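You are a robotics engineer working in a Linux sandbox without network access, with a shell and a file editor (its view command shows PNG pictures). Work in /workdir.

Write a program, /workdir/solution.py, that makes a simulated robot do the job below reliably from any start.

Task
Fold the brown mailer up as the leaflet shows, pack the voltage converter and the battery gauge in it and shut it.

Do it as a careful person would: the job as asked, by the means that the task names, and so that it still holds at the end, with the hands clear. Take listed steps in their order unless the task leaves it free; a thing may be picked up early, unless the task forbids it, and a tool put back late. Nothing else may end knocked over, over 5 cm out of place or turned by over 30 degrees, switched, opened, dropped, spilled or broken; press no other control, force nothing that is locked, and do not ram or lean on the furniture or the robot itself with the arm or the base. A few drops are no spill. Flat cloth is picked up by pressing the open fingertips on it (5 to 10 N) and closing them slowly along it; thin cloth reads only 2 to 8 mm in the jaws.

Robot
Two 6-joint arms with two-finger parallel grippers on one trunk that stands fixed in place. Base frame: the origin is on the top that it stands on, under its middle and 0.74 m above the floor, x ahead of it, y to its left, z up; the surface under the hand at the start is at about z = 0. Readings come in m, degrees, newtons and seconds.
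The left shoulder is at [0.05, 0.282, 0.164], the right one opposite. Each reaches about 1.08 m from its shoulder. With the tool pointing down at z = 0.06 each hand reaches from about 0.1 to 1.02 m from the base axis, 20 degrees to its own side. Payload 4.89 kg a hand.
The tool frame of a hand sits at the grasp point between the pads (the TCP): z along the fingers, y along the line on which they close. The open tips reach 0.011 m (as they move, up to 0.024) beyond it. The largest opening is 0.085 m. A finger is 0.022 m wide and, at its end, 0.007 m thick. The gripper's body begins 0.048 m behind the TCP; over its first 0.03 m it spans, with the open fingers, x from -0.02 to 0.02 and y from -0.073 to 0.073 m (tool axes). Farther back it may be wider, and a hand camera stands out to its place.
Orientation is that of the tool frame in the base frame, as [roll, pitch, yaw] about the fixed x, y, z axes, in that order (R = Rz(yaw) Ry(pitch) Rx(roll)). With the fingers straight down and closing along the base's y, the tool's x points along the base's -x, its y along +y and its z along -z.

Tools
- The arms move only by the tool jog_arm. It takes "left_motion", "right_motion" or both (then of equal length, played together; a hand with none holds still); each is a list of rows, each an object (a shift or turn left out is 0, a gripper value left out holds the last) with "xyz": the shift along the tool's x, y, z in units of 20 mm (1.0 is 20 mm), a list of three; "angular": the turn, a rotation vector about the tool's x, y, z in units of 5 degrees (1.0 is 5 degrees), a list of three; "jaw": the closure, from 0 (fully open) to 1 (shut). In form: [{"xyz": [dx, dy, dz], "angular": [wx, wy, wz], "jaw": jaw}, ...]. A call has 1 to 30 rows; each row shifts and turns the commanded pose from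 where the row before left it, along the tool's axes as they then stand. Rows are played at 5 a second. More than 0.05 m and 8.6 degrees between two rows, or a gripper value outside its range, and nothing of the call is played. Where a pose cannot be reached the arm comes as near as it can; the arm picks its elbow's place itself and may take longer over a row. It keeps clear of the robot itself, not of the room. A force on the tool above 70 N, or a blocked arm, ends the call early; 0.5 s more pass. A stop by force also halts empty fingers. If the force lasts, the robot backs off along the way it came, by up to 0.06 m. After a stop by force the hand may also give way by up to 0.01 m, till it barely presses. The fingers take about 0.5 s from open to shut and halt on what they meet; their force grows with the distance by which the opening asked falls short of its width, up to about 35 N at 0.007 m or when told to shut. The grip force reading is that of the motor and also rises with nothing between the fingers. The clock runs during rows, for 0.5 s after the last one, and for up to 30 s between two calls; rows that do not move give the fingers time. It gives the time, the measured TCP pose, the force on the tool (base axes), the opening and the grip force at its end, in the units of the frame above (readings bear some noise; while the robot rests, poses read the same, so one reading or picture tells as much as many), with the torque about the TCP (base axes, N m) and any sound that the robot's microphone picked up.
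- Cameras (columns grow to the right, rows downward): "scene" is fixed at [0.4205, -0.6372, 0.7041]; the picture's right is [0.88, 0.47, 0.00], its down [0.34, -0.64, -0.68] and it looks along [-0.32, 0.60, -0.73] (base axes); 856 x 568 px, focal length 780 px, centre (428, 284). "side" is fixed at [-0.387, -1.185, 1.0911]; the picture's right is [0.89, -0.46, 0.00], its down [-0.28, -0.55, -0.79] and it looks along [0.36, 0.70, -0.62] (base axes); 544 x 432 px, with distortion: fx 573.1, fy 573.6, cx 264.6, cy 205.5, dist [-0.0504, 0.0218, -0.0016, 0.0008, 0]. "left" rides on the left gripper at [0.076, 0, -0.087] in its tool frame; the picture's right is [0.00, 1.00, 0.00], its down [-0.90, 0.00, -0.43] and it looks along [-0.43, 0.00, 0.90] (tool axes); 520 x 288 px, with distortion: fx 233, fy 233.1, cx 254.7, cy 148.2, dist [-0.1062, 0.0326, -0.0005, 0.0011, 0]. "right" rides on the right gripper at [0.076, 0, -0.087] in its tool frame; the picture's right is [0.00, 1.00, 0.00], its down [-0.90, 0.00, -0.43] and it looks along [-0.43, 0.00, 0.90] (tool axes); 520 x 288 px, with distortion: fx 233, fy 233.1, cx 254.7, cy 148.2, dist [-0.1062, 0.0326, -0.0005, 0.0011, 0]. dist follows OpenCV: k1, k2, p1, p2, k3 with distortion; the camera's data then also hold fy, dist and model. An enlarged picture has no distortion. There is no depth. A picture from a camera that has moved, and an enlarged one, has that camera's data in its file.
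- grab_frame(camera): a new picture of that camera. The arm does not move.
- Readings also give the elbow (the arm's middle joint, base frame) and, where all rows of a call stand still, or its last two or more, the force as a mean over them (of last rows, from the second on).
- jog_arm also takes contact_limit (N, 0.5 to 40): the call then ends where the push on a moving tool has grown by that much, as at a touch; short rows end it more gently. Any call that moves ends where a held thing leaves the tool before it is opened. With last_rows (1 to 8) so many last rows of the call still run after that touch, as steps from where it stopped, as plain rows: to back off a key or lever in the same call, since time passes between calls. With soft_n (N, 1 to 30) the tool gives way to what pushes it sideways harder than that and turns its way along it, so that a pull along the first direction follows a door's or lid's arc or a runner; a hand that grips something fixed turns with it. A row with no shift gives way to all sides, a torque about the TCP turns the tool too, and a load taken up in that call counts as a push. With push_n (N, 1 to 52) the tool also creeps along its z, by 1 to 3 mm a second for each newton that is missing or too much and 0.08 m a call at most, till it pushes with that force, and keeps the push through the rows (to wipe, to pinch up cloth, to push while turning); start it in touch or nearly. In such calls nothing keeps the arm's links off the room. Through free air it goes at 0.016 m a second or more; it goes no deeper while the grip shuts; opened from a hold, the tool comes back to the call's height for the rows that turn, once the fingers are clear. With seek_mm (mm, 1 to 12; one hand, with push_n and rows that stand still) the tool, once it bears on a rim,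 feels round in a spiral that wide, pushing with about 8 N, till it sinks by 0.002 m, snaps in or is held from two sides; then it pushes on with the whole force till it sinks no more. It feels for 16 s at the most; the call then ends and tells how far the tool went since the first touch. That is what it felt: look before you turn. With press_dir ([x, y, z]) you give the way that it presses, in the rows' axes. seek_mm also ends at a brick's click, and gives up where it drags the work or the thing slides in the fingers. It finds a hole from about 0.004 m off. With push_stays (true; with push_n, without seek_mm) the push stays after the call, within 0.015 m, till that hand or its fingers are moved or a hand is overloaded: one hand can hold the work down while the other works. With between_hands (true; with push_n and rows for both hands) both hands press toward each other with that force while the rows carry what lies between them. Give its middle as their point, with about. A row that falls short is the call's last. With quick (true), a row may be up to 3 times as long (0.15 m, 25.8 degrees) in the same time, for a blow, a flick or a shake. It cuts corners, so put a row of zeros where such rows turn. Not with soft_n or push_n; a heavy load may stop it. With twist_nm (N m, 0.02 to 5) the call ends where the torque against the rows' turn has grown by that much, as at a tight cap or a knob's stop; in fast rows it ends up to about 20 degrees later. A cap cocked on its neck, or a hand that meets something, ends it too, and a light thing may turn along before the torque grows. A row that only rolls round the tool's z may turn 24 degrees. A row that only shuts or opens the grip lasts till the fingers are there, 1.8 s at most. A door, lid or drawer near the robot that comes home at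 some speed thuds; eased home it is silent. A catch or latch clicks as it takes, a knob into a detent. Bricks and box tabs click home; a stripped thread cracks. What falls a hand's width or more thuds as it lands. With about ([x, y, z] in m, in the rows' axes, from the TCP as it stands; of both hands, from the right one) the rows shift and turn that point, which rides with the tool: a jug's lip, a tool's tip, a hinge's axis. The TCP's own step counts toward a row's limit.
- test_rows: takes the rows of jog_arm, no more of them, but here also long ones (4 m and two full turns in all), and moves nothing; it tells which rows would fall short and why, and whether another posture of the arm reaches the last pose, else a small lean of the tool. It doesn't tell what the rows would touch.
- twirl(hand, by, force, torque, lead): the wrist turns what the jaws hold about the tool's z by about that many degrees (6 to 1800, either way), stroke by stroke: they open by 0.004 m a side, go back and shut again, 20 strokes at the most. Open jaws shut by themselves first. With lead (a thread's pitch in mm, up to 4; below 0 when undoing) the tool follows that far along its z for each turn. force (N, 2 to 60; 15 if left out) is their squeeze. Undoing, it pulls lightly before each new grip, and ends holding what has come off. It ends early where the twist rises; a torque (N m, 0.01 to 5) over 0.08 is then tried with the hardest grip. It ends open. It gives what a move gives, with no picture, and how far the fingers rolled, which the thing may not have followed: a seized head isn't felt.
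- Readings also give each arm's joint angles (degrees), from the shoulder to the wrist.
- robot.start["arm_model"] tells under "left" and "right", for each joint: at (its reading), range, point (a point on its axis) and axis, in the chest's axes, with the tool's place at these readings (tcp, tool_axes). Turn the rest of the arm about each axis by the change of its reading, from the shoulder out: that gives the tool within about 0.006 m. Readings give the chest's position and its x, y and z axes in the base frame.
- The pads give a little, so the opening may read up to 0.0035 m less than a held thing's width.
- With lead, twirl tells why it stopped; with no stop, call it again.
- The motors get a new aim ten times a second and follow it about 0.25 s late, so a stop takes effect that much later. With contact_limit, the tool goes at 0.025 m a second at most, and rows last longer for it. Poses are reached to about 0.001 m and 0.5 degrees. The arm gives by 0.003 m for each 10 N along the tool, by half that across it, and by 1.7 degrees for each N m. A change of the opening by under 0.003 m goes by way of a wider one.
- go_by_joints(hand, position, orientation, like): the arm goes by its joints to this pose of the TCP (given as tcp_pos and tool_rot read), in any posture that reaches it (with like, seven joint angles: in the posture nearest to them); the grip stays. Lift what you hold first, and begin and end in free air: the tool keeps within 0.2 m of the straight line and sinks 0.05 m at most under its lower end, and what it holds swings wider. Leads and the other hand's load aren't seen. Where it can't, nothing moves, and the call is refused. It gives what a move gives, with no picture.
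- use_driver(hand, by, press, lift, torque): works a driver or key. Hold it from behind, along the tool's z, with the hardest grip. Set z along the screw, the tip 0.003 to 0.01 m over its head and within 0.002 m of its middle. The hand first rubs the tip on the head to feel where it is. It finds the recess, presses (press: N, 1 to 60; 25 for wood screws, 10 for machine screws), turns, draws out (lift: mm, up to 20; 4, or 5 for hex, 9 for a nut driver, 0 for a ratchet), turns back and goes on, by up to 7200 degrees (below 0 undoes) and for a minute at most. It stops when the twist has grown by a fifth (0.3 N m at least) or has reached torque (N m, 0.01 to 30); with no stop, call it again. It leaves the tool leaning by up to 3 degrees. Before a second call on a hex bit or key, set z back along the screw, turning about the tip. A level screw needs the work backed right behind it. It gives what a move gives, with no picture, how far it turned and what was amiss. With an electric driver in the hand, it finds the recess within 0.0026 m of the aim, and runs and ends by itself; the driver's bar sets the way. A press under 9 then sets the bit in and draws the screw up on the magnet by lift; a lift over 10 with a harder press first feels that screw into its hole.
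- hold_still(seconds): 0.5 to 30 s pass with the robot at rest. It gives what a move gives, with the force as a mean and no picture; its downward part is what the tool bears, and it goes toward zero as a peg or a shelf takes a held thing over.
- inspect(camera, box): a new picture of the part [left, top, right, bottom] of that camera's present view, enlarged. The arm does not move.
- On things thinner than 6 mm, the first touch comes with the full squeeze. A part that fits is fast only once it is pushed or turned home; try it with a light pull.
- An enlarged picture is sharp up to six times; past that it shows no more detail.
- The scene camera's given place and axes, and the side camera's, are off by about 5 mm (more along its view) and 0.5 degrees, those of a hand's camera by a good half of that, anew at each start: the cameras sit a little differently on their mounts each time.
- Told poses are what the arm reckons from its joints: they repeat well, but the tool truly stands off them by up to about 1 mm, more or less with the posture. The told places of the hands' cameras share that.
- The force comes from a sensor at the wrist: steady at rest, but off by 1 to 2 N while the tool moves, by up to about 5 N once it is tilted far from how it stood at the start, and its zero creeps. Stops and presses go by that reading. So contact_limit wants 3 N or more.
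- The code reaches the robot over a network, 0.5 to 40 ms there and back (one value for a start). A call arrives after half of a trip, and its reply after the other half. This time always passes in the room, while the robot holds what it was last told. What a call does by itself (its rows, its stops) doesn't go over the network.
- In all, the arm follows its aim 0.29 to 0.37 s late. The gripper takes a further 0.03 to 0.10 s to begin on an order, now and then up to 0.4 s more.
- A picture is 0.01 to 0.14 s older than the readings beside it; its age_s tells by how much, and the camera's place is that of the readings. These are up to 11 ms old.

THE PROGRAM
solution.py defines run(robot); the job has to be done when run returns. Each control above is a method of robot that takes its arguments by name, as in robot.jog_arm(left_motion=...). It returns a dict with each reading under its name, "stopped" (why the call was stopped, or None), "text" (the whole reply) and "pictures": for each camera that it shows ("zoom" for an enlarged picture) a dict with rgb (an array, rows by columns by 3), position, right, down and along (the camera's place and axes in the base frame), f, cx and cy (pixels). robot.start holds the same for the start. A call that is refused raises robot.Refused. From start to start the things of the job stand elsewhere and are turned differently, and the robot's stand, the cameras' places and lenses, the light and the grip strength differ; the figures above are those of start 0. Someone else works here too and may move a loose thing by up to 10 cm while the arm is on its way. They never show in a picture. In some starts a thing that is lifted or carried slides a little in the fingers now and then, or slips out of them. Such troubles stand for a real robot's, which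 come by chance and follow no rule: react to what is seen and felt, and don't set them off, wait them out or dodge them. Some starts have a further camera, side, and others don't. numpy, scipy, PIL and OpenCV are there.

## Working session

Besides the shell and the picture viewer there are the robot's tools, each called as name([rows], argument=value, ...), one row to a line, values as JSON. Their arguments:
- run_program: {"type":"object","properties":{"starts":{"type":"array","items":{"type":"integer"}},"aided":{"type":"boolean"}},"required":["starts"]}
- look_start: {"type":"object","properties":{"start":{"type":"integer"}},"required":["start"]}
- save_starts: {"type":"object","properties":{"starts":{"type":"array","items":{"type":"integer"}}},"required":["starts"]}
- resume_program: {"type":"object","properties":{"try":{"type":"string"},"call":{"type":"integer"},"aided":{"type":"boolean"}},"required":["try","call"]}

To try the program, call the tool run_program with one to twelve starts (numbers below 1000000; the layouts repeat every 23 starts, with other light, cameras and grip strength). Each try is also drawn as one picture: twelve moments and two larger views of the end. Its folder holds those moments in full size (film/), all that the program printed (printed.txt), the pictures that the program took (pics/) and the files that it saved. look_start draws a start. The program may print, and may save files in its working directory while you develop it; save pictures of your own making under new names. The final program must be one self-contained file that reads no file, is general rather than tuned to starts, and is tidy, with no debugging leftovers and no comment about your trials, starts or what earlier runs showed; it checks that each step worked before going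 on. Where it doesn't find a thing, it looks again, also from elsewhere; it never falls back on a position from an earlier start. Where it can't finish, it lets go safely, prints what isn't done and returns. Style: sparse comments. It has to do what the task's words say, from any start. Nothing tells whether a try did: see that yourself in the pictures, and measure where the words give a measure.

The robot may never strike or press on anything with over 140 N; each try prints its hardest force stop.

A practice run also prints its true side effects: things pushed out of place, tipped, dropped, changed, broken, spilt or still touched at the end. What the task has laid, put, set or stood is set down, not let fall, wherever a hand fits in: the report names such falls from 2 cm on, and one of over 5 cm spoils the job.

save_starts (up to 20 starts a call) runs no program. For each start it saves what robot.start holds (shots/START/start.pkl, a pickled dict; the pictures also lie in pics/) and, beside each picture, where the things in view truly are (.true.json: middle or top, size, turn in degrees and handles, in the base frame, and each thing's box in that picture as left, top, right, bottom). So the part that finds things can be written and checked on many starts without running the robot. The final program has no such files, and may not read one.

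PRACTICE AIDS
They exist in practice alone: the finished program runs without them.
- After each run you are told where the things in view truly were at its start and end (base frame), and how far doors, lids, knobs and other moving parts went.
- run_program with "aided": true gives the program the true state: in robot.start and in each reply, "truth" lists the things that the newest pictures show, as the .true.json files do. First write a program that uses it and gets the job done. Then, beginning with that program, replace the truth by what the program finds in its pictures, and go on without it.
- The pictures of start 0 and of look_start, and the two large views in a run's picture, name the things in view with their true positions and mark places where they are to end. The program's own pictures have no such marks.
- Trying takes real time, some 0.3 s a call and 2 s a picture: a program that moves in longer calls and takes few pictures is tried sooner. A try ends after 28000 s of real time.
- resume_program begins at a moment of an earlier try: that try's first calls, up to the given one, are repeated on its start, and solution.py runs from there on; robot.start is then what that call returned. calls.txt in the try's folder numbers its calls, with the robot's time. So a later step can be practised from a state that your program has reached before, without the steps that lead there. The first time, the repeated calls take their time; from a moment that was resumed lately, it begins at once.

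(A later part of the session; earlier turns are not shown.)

```bash
cd /workdir; cat src/10_geometry.py src/40_strokes.py
```

```text
"""Folds the roll-end mailer, packs the converter and the gauge in it and shuts it."""
import contextlib
import heapq
import itertools
import re

import cv2
import numpy as np
from scipy import ndimage
from scipy.optimize import least_squares
from scipy.spatial import cKDTree
from scipy.spatial.distance import cdist
from scipy.spatial.transform import Rotation

SIDE = {'left': 1, 'right': -1}
OTHER = {'left': 'right', 'right': 'left'}


class Trouble(Exception):
    pass


class Cramped(Trouble):
    pass


def vec(*values):
    return np.array(values, float)


X, Y, Z = np.eye(3)


def unit(v):
    return v / np.linalg.norm(v)


def turn(axis, degrees):
    return cv2.Rodrigues(unit(axis) * np.radians(degrees))[0]


def cos(degrees):
    return np.cos(np.radians(degrees))


def sin(degrees):
    return np.sin(np.radians(degrees))


def wrap(degrees, period=360):
    return (degrees + period / 2) % period - period / 2


def rotvec(R):
    return Rotation.from_matrix(R).as_rotvec()


def upright(x, lean=0, toward=X):
    """Tool axes: fingers down, camera toward x, then the wrist leaned toward a direction."""
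    x = unit(vec(x[0], x[1], 0))
    return turn(np.cross(Z, toward), lean) @ np.column_stack([x, np.cross(x, Z), -Z])


def reach_of(jaw):
    """How far the fingertips stand beyond the TCP."""
    return 0.011 + 0.0132 * (1 - (1 - jaw) ** 2)


def jaw_for(opening):
    return float(np.clip(1 - opening / 0.085, 0, 1))


def pose_at(point, R, local, jaw=1.0):
    """The pose (position, axes, jaw) that brings a point of the tool to a place."""
    return point - R @ local, R, jaw


def between(a, b, step=0.04, swing=8.0, extra_roll=0):
    """Poses that lead from a to b; the roll about the tool's z may go the long way round."""
    axis = np.cross(a[1][:, 2], b[1][:, 2])
    tilt = np.degrees(np.arctan2(np.linalg.norm(axis), a[1][:, 2] @ b[1][:, 2]))
    axis = axis if tilt > 1e-6 else Z
    rest = (turn(axis, tilt) @ a[1]).T @ b[1]
    roll = np.degrees(np.arctan2(rest[1, 0], rest[0, 0]))
    roll -= np.sign(roll) * extra_roll
    n = int(max(1, np.ceil(np.linalg.norm(b[0] - a[0]) / step), np.ceil(np.hypot(tilt, roll) / swing)))
    return [(a[0] + (b[0] - a[0]) * t, turn(axis, tilt * t) @ a[1] @ turn(Z, roll * t), a[2] + (b[2] - a[2]) * t)
            for t in np.arange(1, n + 1) / n]


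def through(poses, **limits):
    return [p for a, b in zip(poses, poses[1:]) for p in between(a, b, **limits)]


def shifted(pose, shift):
    return pose[0] + shift, pose[1], pose[2]


# ---- the robot as balls (x, y, z, radius)

def chain(a, b, radius, n):
    points = a[..., None, :] + (b - a)[..., None, :] * np.linspace(0, 1, n)[:, None]
    return np.concatenate([points, np.full((*points.shape[:-1], 1), radius)], -1)


POST = np.vstack([chain(vec(0, 0, 0.008), vec(0, 0, 0.035), 0.046, 3), chain(vec(-0.06, 0, 0.09), vec(0.035, 0, 0.09), 0.034, 5),
                  chain(vec(0, 0, 0.1), vec(-0.12, 0, 0.8), 0.023, 28)])
ARM_FEET = np.vstack([chain(vec(0.06, y, 0), vec(0.06, y, 0.2), radius, n)[:k] for y in (0.42, -0.42) for radius, n, k in ((0.088, 2, 1), (0.068, 6, 6))])
NOTHING = np.zeros((0, 4))
PADS = 6  # so many of a hand's first balls are its pads
ELBOW_ROOM = 0.27, 0.64, 0.61  # how far the arms may swing out behind, beside and ahead of the stand
AMPLE = 0.03


def hand_shape(jaw):
    w, tip = 0.0425 * (1 - jaw), reach_of(jaw)
    finger = [(0.005, w + 0.003, tip - 0.007, 0.006), (-0.005, w + 0.003, tip - 0.007, 0.006), (0, w + 0.004, tip - 0.019, 0.011),
              (0, w + 0.008, tip - 0.034, 0.013), (0, 0.016 + 0.85 * w, tip - 0.05, 0.015), (0, 0.03 + 0.6 * w, -0.042, 0.017),
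              (0, 0.045 + 0.24 * w, -0.062, 0.019), (0, 0.02, -0.068, 0.022), (0, 0.025, -0.09, 0.022)]
    balls = [(x, s * y, z, r) for x, y, z, r in finger for s in (1, -1)]
    balls += [(-0.038, 0, -0.096, 0.02), (-0.038, 0, -0.112, 0.02), (0.082, 0, -0.098, 0.026), (0.05, 0, -0.115, 0.014)]
    return balls + [(0, 0, z, 0.04) for z in (-0.125, -0.15, -0.18, -0.21, -0.242, -0.265)]


HAND_SHAPES = np.array([hand_shape(jaw) for jaw in np.linspace(0, 1, 101)])


def hand_balls(path, shape=None):
    p, R, jaw = map(np.array, zip(*path))
    balls = HAND_SHAPES[np.rint(jaw * 100).astype(int)] if shape is None else np.tile(shape, (len(p), 1, 1))
    balls[..., :3] = p[:, None] + balls[..., :3] @ R.transpose(0, 2, 1)
    return balls


def arm_balls(hand, path):
    """For each pose the balls of the arm's upper and lower part; and how far the path stays from the arm's limits."""
    p, R, _ = map(np.array, zip(*path))
    s = SIDE[hand]
    shoulder, wrist = np.tile(vec(0.06, 0.42 * s, 0.164), (len(p), 1)), p - 0.242 * R[..., 2]
    dx, dy, _ = (wrist - shoulder).T
    out = np.hypot(dx, dy)
    pan = np.arctan2(dy, dx) + s * np.arcsin(0.134 / np.maximum(out, 0.135))
    ahead, inward = np.stack([np.cos(pan), np.sin(pan), 0 * pan], 1), s * np.stack([np.sin(pan), -np.cos(pan), 0 * pan], 1)
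    link = s * np.cross(inward, R[..., 2])
    bent = np.linalg.norm(link, axis=1)
    link /= bent[:, None] + 1e-9
    bend = wrist - 0.1 * link
    x, z = ((bend - shoulder) * ahead).sum(1), (bend - shoulder)[:, 2]
    span = np.hypot(x, z)
    last = np.unwrap(np.arctan2(-s * (R[..., 1] * link).sum(1), -(R[..., 0] * link).sum(1)))
    lift = np.arctan2(x, z) - np.arccos(np.clip((span ** 2 + 0.425 ** 2 - 0.392 ** 2) / (2 * 0.425 * span), -1, 1))
    elbow = shoulder + 0.425 * (np.sin(lift)[:, None] * ahead + np.cos(lift)[:, None] * Z)
    upper = [chain(shoulder - 0.08 * Z, shoulder + 0.02 * Z, 0.065, 3), chain(shoulder + 0.06 * inward, shoulder + 0.158 * inward, 0.06, 3),
             chain(shoulder + 0.138 * inward, elbow + 0.138 * inward, 0.052, 9), chain(elbow + 0.15 * inward, elbow + 0.02 * inward, 0.057, 4)]
    forearm = elbow + 0.007 * inward, bend - 0.127 * inward
    lower = [chain(forearm[0], 1.055 * forearm[1] - 0.055 * forearm[0], 0.046, 11), chain(bend - 0.147 * inward, bend, 0.042, 5),
             chain(bend - 0.02 * link, wrist, 0.042, 4)]
    slack = np.min([out - 0.17, bent - 0.4, span - 0.17, 0.795 - span, 0.15 * (np.radians(171) - abs(last))])
    return np.hstack(upper), np.hstack(lower), slack


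def all_balls(hand, path):
    return np.hstack([hand_balls(path), *arm_balls(hand, path)[:2]]).reshape(-1, 4)


def bulk(hand, path):
    """The arm as the robot reckons it when it keeps its arms apart: stouter, and with open fingers."""
    upper, lower, _ = arm_balls(hand, path)
    parts = hand_balls(path), hand_balls([(p, R, 0) for p, R, _ in path])[:, :16], lower[:, 11:], lower[:, :11], upper
    return np.hstack([part + vec(0, 0, 0, more) for part, more in zip(parts, (0.002, -0.005, 0.004, 0.01, 0.032))]).reshape(-1, 4)


def gap(a, b):
    """The least distance between two sets of balls, up to AMPLE."""
    a = a.reshape(-1, 4)
    for _ in range(3):
        if not len(b):
            return AMPLE
        low, high = (b[:, :3] - b[:, 3:]).min(0) - AMPLE, (b[:, :3] + b[:, 3:]).max(0) + AMPLE
        a, b = b, a[np.all((a[:, :3] + a[:, 3:] > low) & (a[:, :3] - a[:, 3:] < high), 1)]
    return (cdist(a[:, :3], b[:, :3]) - a[:, 3:] - b[:, 3]).min(initial=AMPLE)


def clearance(hand, path, hard, bodies=NOTHING, load=None, enough=-1.0):
    """The least room along a path; bodies are the other arm's, load is what the hand holds."""
    upper, lower, least = arm_balls(hand, path)
    if least < enough:
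        return least
    own = hand_balls(path)
    apart = np.linalg.norm(own[:, PADS:, None, :3] - upper[:, None, :, :3], axis=3) - own[:, PADS:, None, 3] - upper[:, None, :, 3]
    x, y, z, radius = np.hstack([own[:, PADS:], lower, upper]).T
    least = min(least, apart.min(), (z - radius).min() + 0.01, *(limit - (way + radius).max() for limit, way in zip(ELBOW_ROOM, (-x, abs(y), x))))
    if load is not None:
        own = np.hstack([own, hand_balls(path, load)])
    for part, others in itertools.product((own, lower, upper), (POST, hard)):
        if least >= enough:
            least = min(least, gap(part, others))
    if least >= enough and len(bodies):
        least = min(least, gap(bulk(hand, path), bodies), gap(own, bodies))
    return least


def sampled(path, count=12):
    return path[::max(1, len(path) // count)] + path[-1:]


# ---- the mailer: u along its length, v toward the lid, from the middle of its floor

CARD = 0.003
HINGE_V, HINGE_U, EAR_U = 0.0515, 0.088, 0.085


def mirrored(half):
    return half + [(-u, v) for u, v in half[::-1]]


def make_panels():
    """name: (parent, distance of the hinge from the middle, outward direction, outline in the flat blank)."""
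    notch = [(0.011 * cos(a), -0.111 + 0.011 * sin(a)) for a in (0, 30, 60)]
    corner = [(0.0524 + 0.02 * cos(a), 0.243 + 0.02 * sin(a)) for a in (0, 30, 60, 90)]
    panels = {'floor': (None, HINGE_V, Y, mirrored([(0.088, -0.0515), (0.088, 0.0515)])),
              'front': ('floor', HINGE_V, -Y, mirrored(notch[::-1] + [(0.085, -0.111), (0.085, -0.0515)])),
              'back': ('floor', HINGE_V, Y, mirrored([(0.085, 0.0515), (0.085, 0.11)])),
              'lid': ('back', 0.11, Y, mirrored([(0.0778, 0.11), (0.0778, 0.21)])),
              'flap': ('lid', 0.21, Y, mirrored([(0.0724, 0.21)] + corner))}
    ear = [(0.085, 0.0545), (0.1327, 0.0545), (0.1327, 0.0935), (0.1074, 0.107), (0.085, 0.109)]
    wing = [(0.0778, 0.113), (0.0837, 0.114), (0.096, 0.12), (0.1117, 0.1335), (0.1268, 0.154), (0.1268, 0.1864), (0.0778, 0.204)]
    inner = [(0.154, 0.0486), (0.2117, 0.0455), (0.2117, 0.009), (0.2144, 0.009)]
    for s in (1, -1):
        ends = {'outer': ('floor', HINGE_U, [(0.088, -0.0529), (0.147, -0.0529), (0.147, 0.0529), (0.088, 0.0529)]),
                'top': (('outer', s), 0.147, [(0.147, -0.0529), (0.154, -0.0486), (0.154, 0.0486), (0.147, 0.0529)]),
                'inner': (('top', s), 0.154, [(u, -v) for u, v in inner] + inner[::-1]),
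                'front ear': ('front', EAR_U, [(u, -v) for u, v in ear[::-1]]),
                'back ear': ('back', EAR_U, ear), 'wing': ('lid', 0.077, wing)}
        for name, (parent, hinge, outline) in ends.items():
            panels[name, s] = (parent, hinge, s * X, [(s * u, v) for u, v in outline[::s]])
    return {name: (*rest, np.array([(u, v, CARD / 2) for u, v in outline])) for name, (*rest, outline) in panels.items()}


PANELS = make_panels()


def spread(outline, step):
    """Points on and within an outline."""
    rim = [a + (b - a) * t for a, b in zip(outline, np.roll(outline, -1, 0))
           for t in np.arange(0, 1, step / max(step, np.linalg.norm(b - a)))]
    low, high = outline.min(0), outline.max(0)
    grid = [vec(u, v, low[2]) for u in np.arange(low[0] + step, high[0], step) for v in np.arange(low[1] + step, high[1], step)]
    return np.array(rim + [p for p in grid if cv2.pointPolygonTest(outline[:, :2].astype('f4'), (p[0], p[1]), False) > 0])


PANEL_POINTS = {name: spread(panel[3], 0.012) for name, panel in PANELS.items()}


class Mailer:
    """Where the mailer lies and how far each crease is folded (degrees); the floor's is minus the back's while it rests on its lid."""

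    def __init__(self, x, y, yaw, folds=None):
        self.centre, self.yaw, self.R = vec(x, y, 0), yaw, turn(Z, yaw)
        self.folds = {**dict.fromkeys(PANELS, 0), **(folds or {})}
        self.u, self.v = self.R[:, 0], self.R[:, 1]

    def at(self, u, v, z):
        return self.centre + self.R @ vec(u, v, z)

    def local(self, point):
        return (point - self.centre) @ self.R

    def moved(self, x, y, yaw):
        return Mailer(x, y, yaw, self.folds)

    def near(self, other, distance, degrees):
        return np.linalg.norm(self.centre - other.centre) < distance and abs(wrap(self.yaw - other.yaw)) < degrees

    def folded(self, folds):
        return Mailer(*self.centre[:2], self.yaw, {**self.folds, **folds})

    def frames(self):
        """For each panel, the turn and shift that take it from the flat blank to its place."""
        frames = {None: (self.R, self.centre)}
        for name, (parent, hinge, out, _) in PANELS.items():
            R, t = frames[parent]
            fold, pivot = turn(np.cross(out, Z), self.folds[name]), hinge * out + CARD / 2 * Z
            frames[name] = R @ fold, t + R @ (pivot - fold @ pivot)
        return frames

    def balls(self, without=()):
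        frames = self.frames()
        points = np.vstack([p @ frames[n][0].T + frames[n][1] for n, p in PANEL_POINTS.items() if n not in without])
        return np.column_stack([points, np.full(len(points), CARD / 2)])


# ---- strokes of the hands

def tip_corner(R, jaw, direction):
    """The point of the fingertips' ends that lies farthest along a direction (tool frame)."""
    d = np.tanh(30 * (direction @ R))
    return vec(0.011 * d[0], (0.0425 * (1 - jaw) + 0.007) * d[1], reach_of(jaw))


def tip_at(point, R, direction, jaw=1.0):
    return pose_at(point, R, tip_corner(R, jaw, direction), jaw)


def carried(pose, source, target):
    """Where a hand that holds the mailer is once the mailer has gone from source to target."""
    return target.at(*source.local(pose[0])), target.R @ source.R.T @ pose[1], pose[2]


def swung(pose, pivot, axis, degrees):
    R = turn(axis, degrees)
    return pivot + R @ (pose[0] - pivot), R @ pose[1], pose[2]


def push_arc(hinge, out, x, radii, angles, leans):
    """A fingertip behind a panel, driving it round its crease while the hand leans outward."""
    path = []
    for radius, a, lean in np.broadcast(radii, angles, leans):
        along, normal = cos(a) * out + sin(a) * Z, cos(a) * Z - sin(a) * out
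        path.append(tip_at(hinge + radius * along - CARD / 2 * normal, upright(x, lean, out), normal if a > 90 else -out))
    return path


def press_paths(spots, away, height=0.03):
    """Ways to come down on a spot with the shut fingers, the wrist leaning away."""
    return [[tip_at(spot + z * Z, upright(turn(Z, roll) @ away, lean, turn(Z, way) @ away), -Z) for z in (height, 0.007, 0)]
            for lean in (12, 27) for way in (0, 45, -45, 90, -90) for spot in spots for roll in (0, 90, 180, 270)]


def top_paths(mailer, end, u, v, leans, slants):
    """Ways to come down on the top of a rolled wall."""
    out = end * mailer.u
    return [[pose_at(mailer.at(end * u, v, z), turn(mailer.u, slant) @ upright(x, lean, out), vec(0, 0, reach_of(1))) for z in (0.095, 0.072, 0.065)]
            for lean in leans for slant in slants for x in (-mailer.v, mailer.v, out)]


def front_grips(mailer, end, leans):
    """Ways to pinch the front wall toward one end: above it and on it."""
    (R, shift), angle = mailer.frames()['front'], mailer.folds['front'] - mailer.folds['floor']
    along, spot = -R[:, 1], R @ vec(0.035 * end, -HINGE_V - 0.024, CARD / 2) + shift
    return [[pose_at(spot + back * along, turn(mailer.u, 90 - angle) @ upright(x * mailer.u, lean, end * mailer.u), vec(0, 0, 0.024), jaw)
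             for back, jaw in ((0.055, jaw_for(0.03)), (0, jaw_for(0.03)), (0, 1.0))] for lean in leans for x in (end, -end)]


def sliding_grips(mailer):
    """Ways to take hold of the mailer to slide it: by its front wall, or while that is flat by pressing on its floor."""
    if mailer.folds['front'] > 45:
        return [grip for lean in (0, 15, 28) for end in (1, -1) for grip in front_grips(mailer, end, [lean])]
    return [path for away in (X, -X) for path in press_paths([mailer.at(0, 0, CARD)], away)]


def pry_paths(mailer, u):
    """Beside the flat front wall's edge, and up with it."""
    out = -mailer.v
    return [push_arc(mailer.at(u, -HINGE_V, CARD / 2), out, x, (0.0675, 0.06, 0.06), (6, 0, 50), 0) for x in (out, -out)]


def front_paths(mailer, end):
    """Under the raised front wall and over to the inside."""
    out, angles = -mailer.v, np.linspace(max(10, mailer.folds['front'] - 10), 138, 22)
    for u, x, lean in itertools.product((0.035, 0.06), (-out, out), (30, 18, 8)):
        hinge = mailer.at(end * u, -HINGE_V, CARD / 2)
        arc = push_arc(hinge, out, x, 0.05, angles, np.interp(angles, (0, 90, 138), (20, lean, 6)))
        yield [shifted(arc[0], 0.02 * out)] + arc


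def back_paths(mailer, end):
    """Under the raised tuck flap, over to the front, then down the back wall to overbend its crease and off again."""
    out, first = mailer.v, max(4, mailer.folds['back'] - 6)
    for lean, u, x in itertools.product((28, 20, 12), (0.035, 0), (out, -out)):
        hinge, angles = mailer.at(u * end, HINGE_V, CARD / 2), np.linspace(first, 136, 28)
        radii = np.interp(angles, (first, first + 36), (0.2115 - 0.0235 * np.tan(np.radians(lean)), 0.198))
        arc = push_arc(hinge, out, x, radii, angles, np.interp(angles, (first, 35, 70, 120), (lean, lean, 30, 0)))
        arc += push_arc(hinge, out, x, np.linspace(0.198, 0.048, 8), np.linspace(136, 126, 8), 10)
        angles = np.r_[130:163:4, 158:93:-8]
        arc += push_arc(hinge, out, x, 0.048, angles, np.interp(angles, (94, 126, 150), (30, 10, 0)))
        yield [shifted(arc[0], 0.02 * out + 0.004 * Z)] + arc + [shifted(arc[-1], 0.025 * out + 0.01 * Z)]


def finger_against(point, R, normal, toward, jaw):
    """A fingertip's side just touching a face; of open jaws, the finger that lies toward a direction."""
    y, thick = (0, 0.007) if jaw == 1 else (np.sign(toward @ R[:, 1]) * (0.0425 * (1 - jaw) + 0.0035), 0.0035)
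    depth = abs(normal @ R[:, 0]) * 0.011 + abs(normal @ R[:, 1]) * thick
    return pose_at(point - depth * normal, R, vec(0, y, reach_of(jaw)), jaw)


# jaw, turn of the hand at the start and the end, lean outward and to the front at the start and the end, height
SWEEPS = {'front ear': [(1, (90, 90), (14, 0), (8, 14), 0.03), (1, (270, 270), (14, 10), (5, 28), 0.03), (1, (0, 90), (14, 0), (8, 14), 0.03)],
          'back ear': [(1, (0, 90), (42, 0), (15, 30), 0.022), (1, (270, 270), (42, 0), (10, 32), 0.022),
                       (0, (90, 90), (23, 0), (10, 28), 0.038), (0, (270, 270), (23, 0), (10, 35), 0.038)],
          'wing': [(jaw, (roll, roll), (lean, 0), (8, 28), 0.108) for jaw, lean in ((0, 12), (1, 20)) for roll in (90, 270)]}


def sweep_paths(mailer, panel, last_angle):
    """Ways for a fingertip to sweep an ear or a wing round, from behind its wall to the inside, and to let it go."""
    name, end = panel
    side, out = -1 if name == 'front ear' else 1, end * mailer.u
    first_angle = min(0, mailer.folds[panel]) - 20
    angles = np.linspace(first_angle, last_angle, int((last_angle - first_angle) / 10) + 1)
    frames = [mailer.folded({panel: a}).frames()[panel] for a in angles]
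    for jaw, rolls, first, last, height in SWEEPS[name]:
        path = []
        for t, (R, shift) in zip(np.interp(angles, (40, 135), (0, 1)), frames):
            roll, lean, slant = vec(rolls[0], *first) * (1 - t) + vec(rolls[1], *last) * t
            axes = turn(mailer.u, slant) @ upright(cos(roll) * out - sin(roll) * mailer.v, lean, out)
            point = R @ vec(end * (PANELS[panel][1] + 0.04 - 0.003 * t), side * (HINGE_V + height), 0) + shift
            path.append(finger_against(point, axes, R[:, 2], -out, jaw))
        yield [shifted(path[0], 0.008 * (out + side * mailer.v))] + path + path[-2:-10:-1] + [shifted(path[-9], 0.015 * out + 0.01 * Z)]


def roll_paths(mailer, end):
    for x, v, slant in ((-1, -0.008, 8), (-1, -0.01, 14), (-1, -0.005, 22), (1, -0.003, 29)):
        yield roll_path(mailer, end, x * mailer.v, v, slant)


def roll_path(mailer, end, x, v, slant):
    """The inner finger raises an end panel and drives it over the ears while the outer one backs it."""
    out = end * mailer.u
    keys = [(0.238, 0.012, 25, None)]
    keys += [(HINGE_U + 0.107 * cos(a) + 0.007, 0.0015 + 0.107 * sin(a), np.interp(a, (40, 85), (25, 15)), None) for a in range(10, 86, 5)]
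    for a in range(0, 91, 10):
        u = 0.0845 - 0.046 * sin(a) + 0.0115 * cos(a)
        keys.append((u, 0.0605 + 0.046 * cos(a) + 0.0015 * sin(a), 15, max(u, np.interp(a, (70, 90), (0.098, 0.094)))))
    if mailer.folds['top', end] + mailer.folds['inner', end] > 55:
        # A panel that has sprung back from a roll is taken between the open fingers.
        keys = [(0.097, 0.139, 35, 0.166), (0.063, 0.089, 35, 0.132), (0.022, 0.092, 35, 0.091), (0.032, 0.074, 24, 0.091)]
    keys += [(0.042, 0.054, 13, 0.091), (0.045, 0.045, 10, 0.0905), (0.047, 0.036, 6, 0.0905), (0.052, 0.03, 3, 0.0905),
             (0.06, 0.027, 0, 0.09), (0.067, 0.028, 0, 0.09), (0.074, 0.032, 0, 0.0897), (0.079, 0.034, 0, 0.0897)]
    path = []
    for u, z, lean, outer in keys:
        R = turn(mailer.u, slant) @ upright(x, lean, out)
        opening = 0 if outer is None else (outer - u) / cos(lean)
        jaw = jaw_for(opening)
        path.append(pose_at(mailer.at(end * u, v, z), R, vec(0, -np.sign(R[:, 1] @ out) * opening / 2, reach_of(jaw)), jaw))
    return path


def flap_paths(mailer, end, back, angles):
    """Pinches the flap from above, which draws the back wall to an angle, and turns the flap about its crease."""
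    R, shift = mailer.folded({'back': back}).frames()['flap']
    along, hinge = R[:, 1], R @ vec(0.035 * end, 0.21, CARD / 2) + shift
    slant = np.degrees(np.arctan2(-along @ mailer.v, along[2]))
    for lean, x in itertools.product((10, 25, 0), (end, -end)):
        axes = turn(mailer.u, slant) @ upright(x * mailer.u, lean, end * mailer.u)
        above, on = [pose_at(hinge + r * along, axes, vec(0, 0, reach_of(1)), jaw_for(0.076)) for r in (0.065, 0.02)]
        yield [above, on] + [swung((*on[:2], 1), hinge, mailer.u, a) for a in angles]


def shut_paths(mailer, end):
    for u, x in itertools.product((0.01, 0.025, 0.04), (end, -end)):
        yield shut_path(mailer, end * u, x * mailer.u)


def shut_path(mailer, u, x):
    """The front finger folds the flap, the rear one drives the lid; together they tuck the flap in."""
    def face(name, v, lid, flap):
        wall = np.interp(flap, (rest - 20, rest + 20), (min(mailer.folds['back'], 89) - 3, 91))
        R, shift = mailer.folded({'back': wall, 'lid': lid, 'flap': flap}).frames()[name]
        return R @ vec(u, v, 0) + shift, -R[:, 2]

    first, rest, path = mailer.folds['lid'], mailer.folds['flap'], []
    keys = [(first, flap, 0.042, -25) for flap in np.linspace(rest - 20, 95, 10)]
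    keys += [(lid, np.interp(lid, (0, 35), (95, 118)), np.interp(lid, (0, 60, 74), (0.042, 0.034, 0.02)), np.interp(lid, (0, 74), (-25, 30)))
             for lid in np.linspace(first, 74, 11)[1:]]
    for lid, flap, reach, slant in keys:
        R = turn(mailer.u, slant) @ upright(x)
        back = np.sign(R[:, 1] @ mailer.v) * R[:, 1]
        (point, normal), (hinge, rear) = face('flap', 0.21 + reach, lid, flap), face('lid', 0.11, lid, flap)
        point = point + 0.007 * back * (normal @ back > 0)
        opening = np.clip((hinge - point) @ rear / (back @ rear), 0.045 if flap < 90 else 0.02, 0.07)
        path.append(pose_at(point + opening / 2 * back, R, vec(0, 0, reach_of(jaw_for(opening))), jaw_for(opening)))
    reach = (point + opening * back - hinge) @ np.cross(rear, mailer.u) * -1
    for t in np.linspace(0.125, 1, 8):
        lid, opening = 74 + 12 * t, 0.06
        R = turn(mailer.u, 30 - 22 * t) @ upright(x)
        back = np.sign(R[:, 1] @ mailer.v) * R[:, 1]
        point = face('lid', 0.11 + abs(reach), lid, 90)[0]
        path.append(pose_at(point - opening / 2 * back, R, vec(0, 0, reach_of(jaw_for(opening))), jaw_for(opening)))
    return path


def square_paths(mailer, end):
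    """Ways to push the front wall of the shut mailer upright."""
    for lean, x in itertools.product((12, 0, 25), (end * mailer.u, -end * mailer.u, mailer.v, -mailer.v)):
        yield [tip_at(mailer.at(0.025 * end, -HINGE_V - away, 0.042), upright(x, lean, -mailer.v), mailer.v) for away in (0.03, 0.014, -0.004)]


def thing_grips(thing, slants):
    """Ways to grip a block across its width: above it and on it."""
    for spare, lean, side, x, slant in itertools.product((0.024, 0.012), (12, 22, 30, 40), (1, -1), (1, -1), slants):
        R, jaw = turn(thing.along, slant) @ upright(x * thing.along, lean, side * thing.along), jaw_for(thing.width + spare)
        height = 0.0065 + 0.011 * sin(lean) + 0.015 * abs(sin(slant))
        on = pose_at(thing.centre + height * Z, R, vec(0, 0, reach_of(jaw_for(thing.width))), jaw)
        yield [shifted(on, 0.06 * Z), on]


def set_down(grip, thing, spot, height):
    """The poses that lower a gripped block from a height to a spot."""
    R = turn(Z, spot.yaw - thing.yaw)
    down = spot.centre + R @ (grip[0] - thing.centre), R @ grip[1], jaw_for(thing.width + 0.004)
    return [shifted(down, height * Z), down]


def slots(mailer, thing, ends):
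    """Where a block may lie across the mailer toward these ends."""
    return [Block(mailer.at(end * (0.048 - 0.6 * thing.width), 0.004, 0), mailer.yaw + yaw, thing.length, thing.width)
            for end in ends for yaw in (90, -90)]
```

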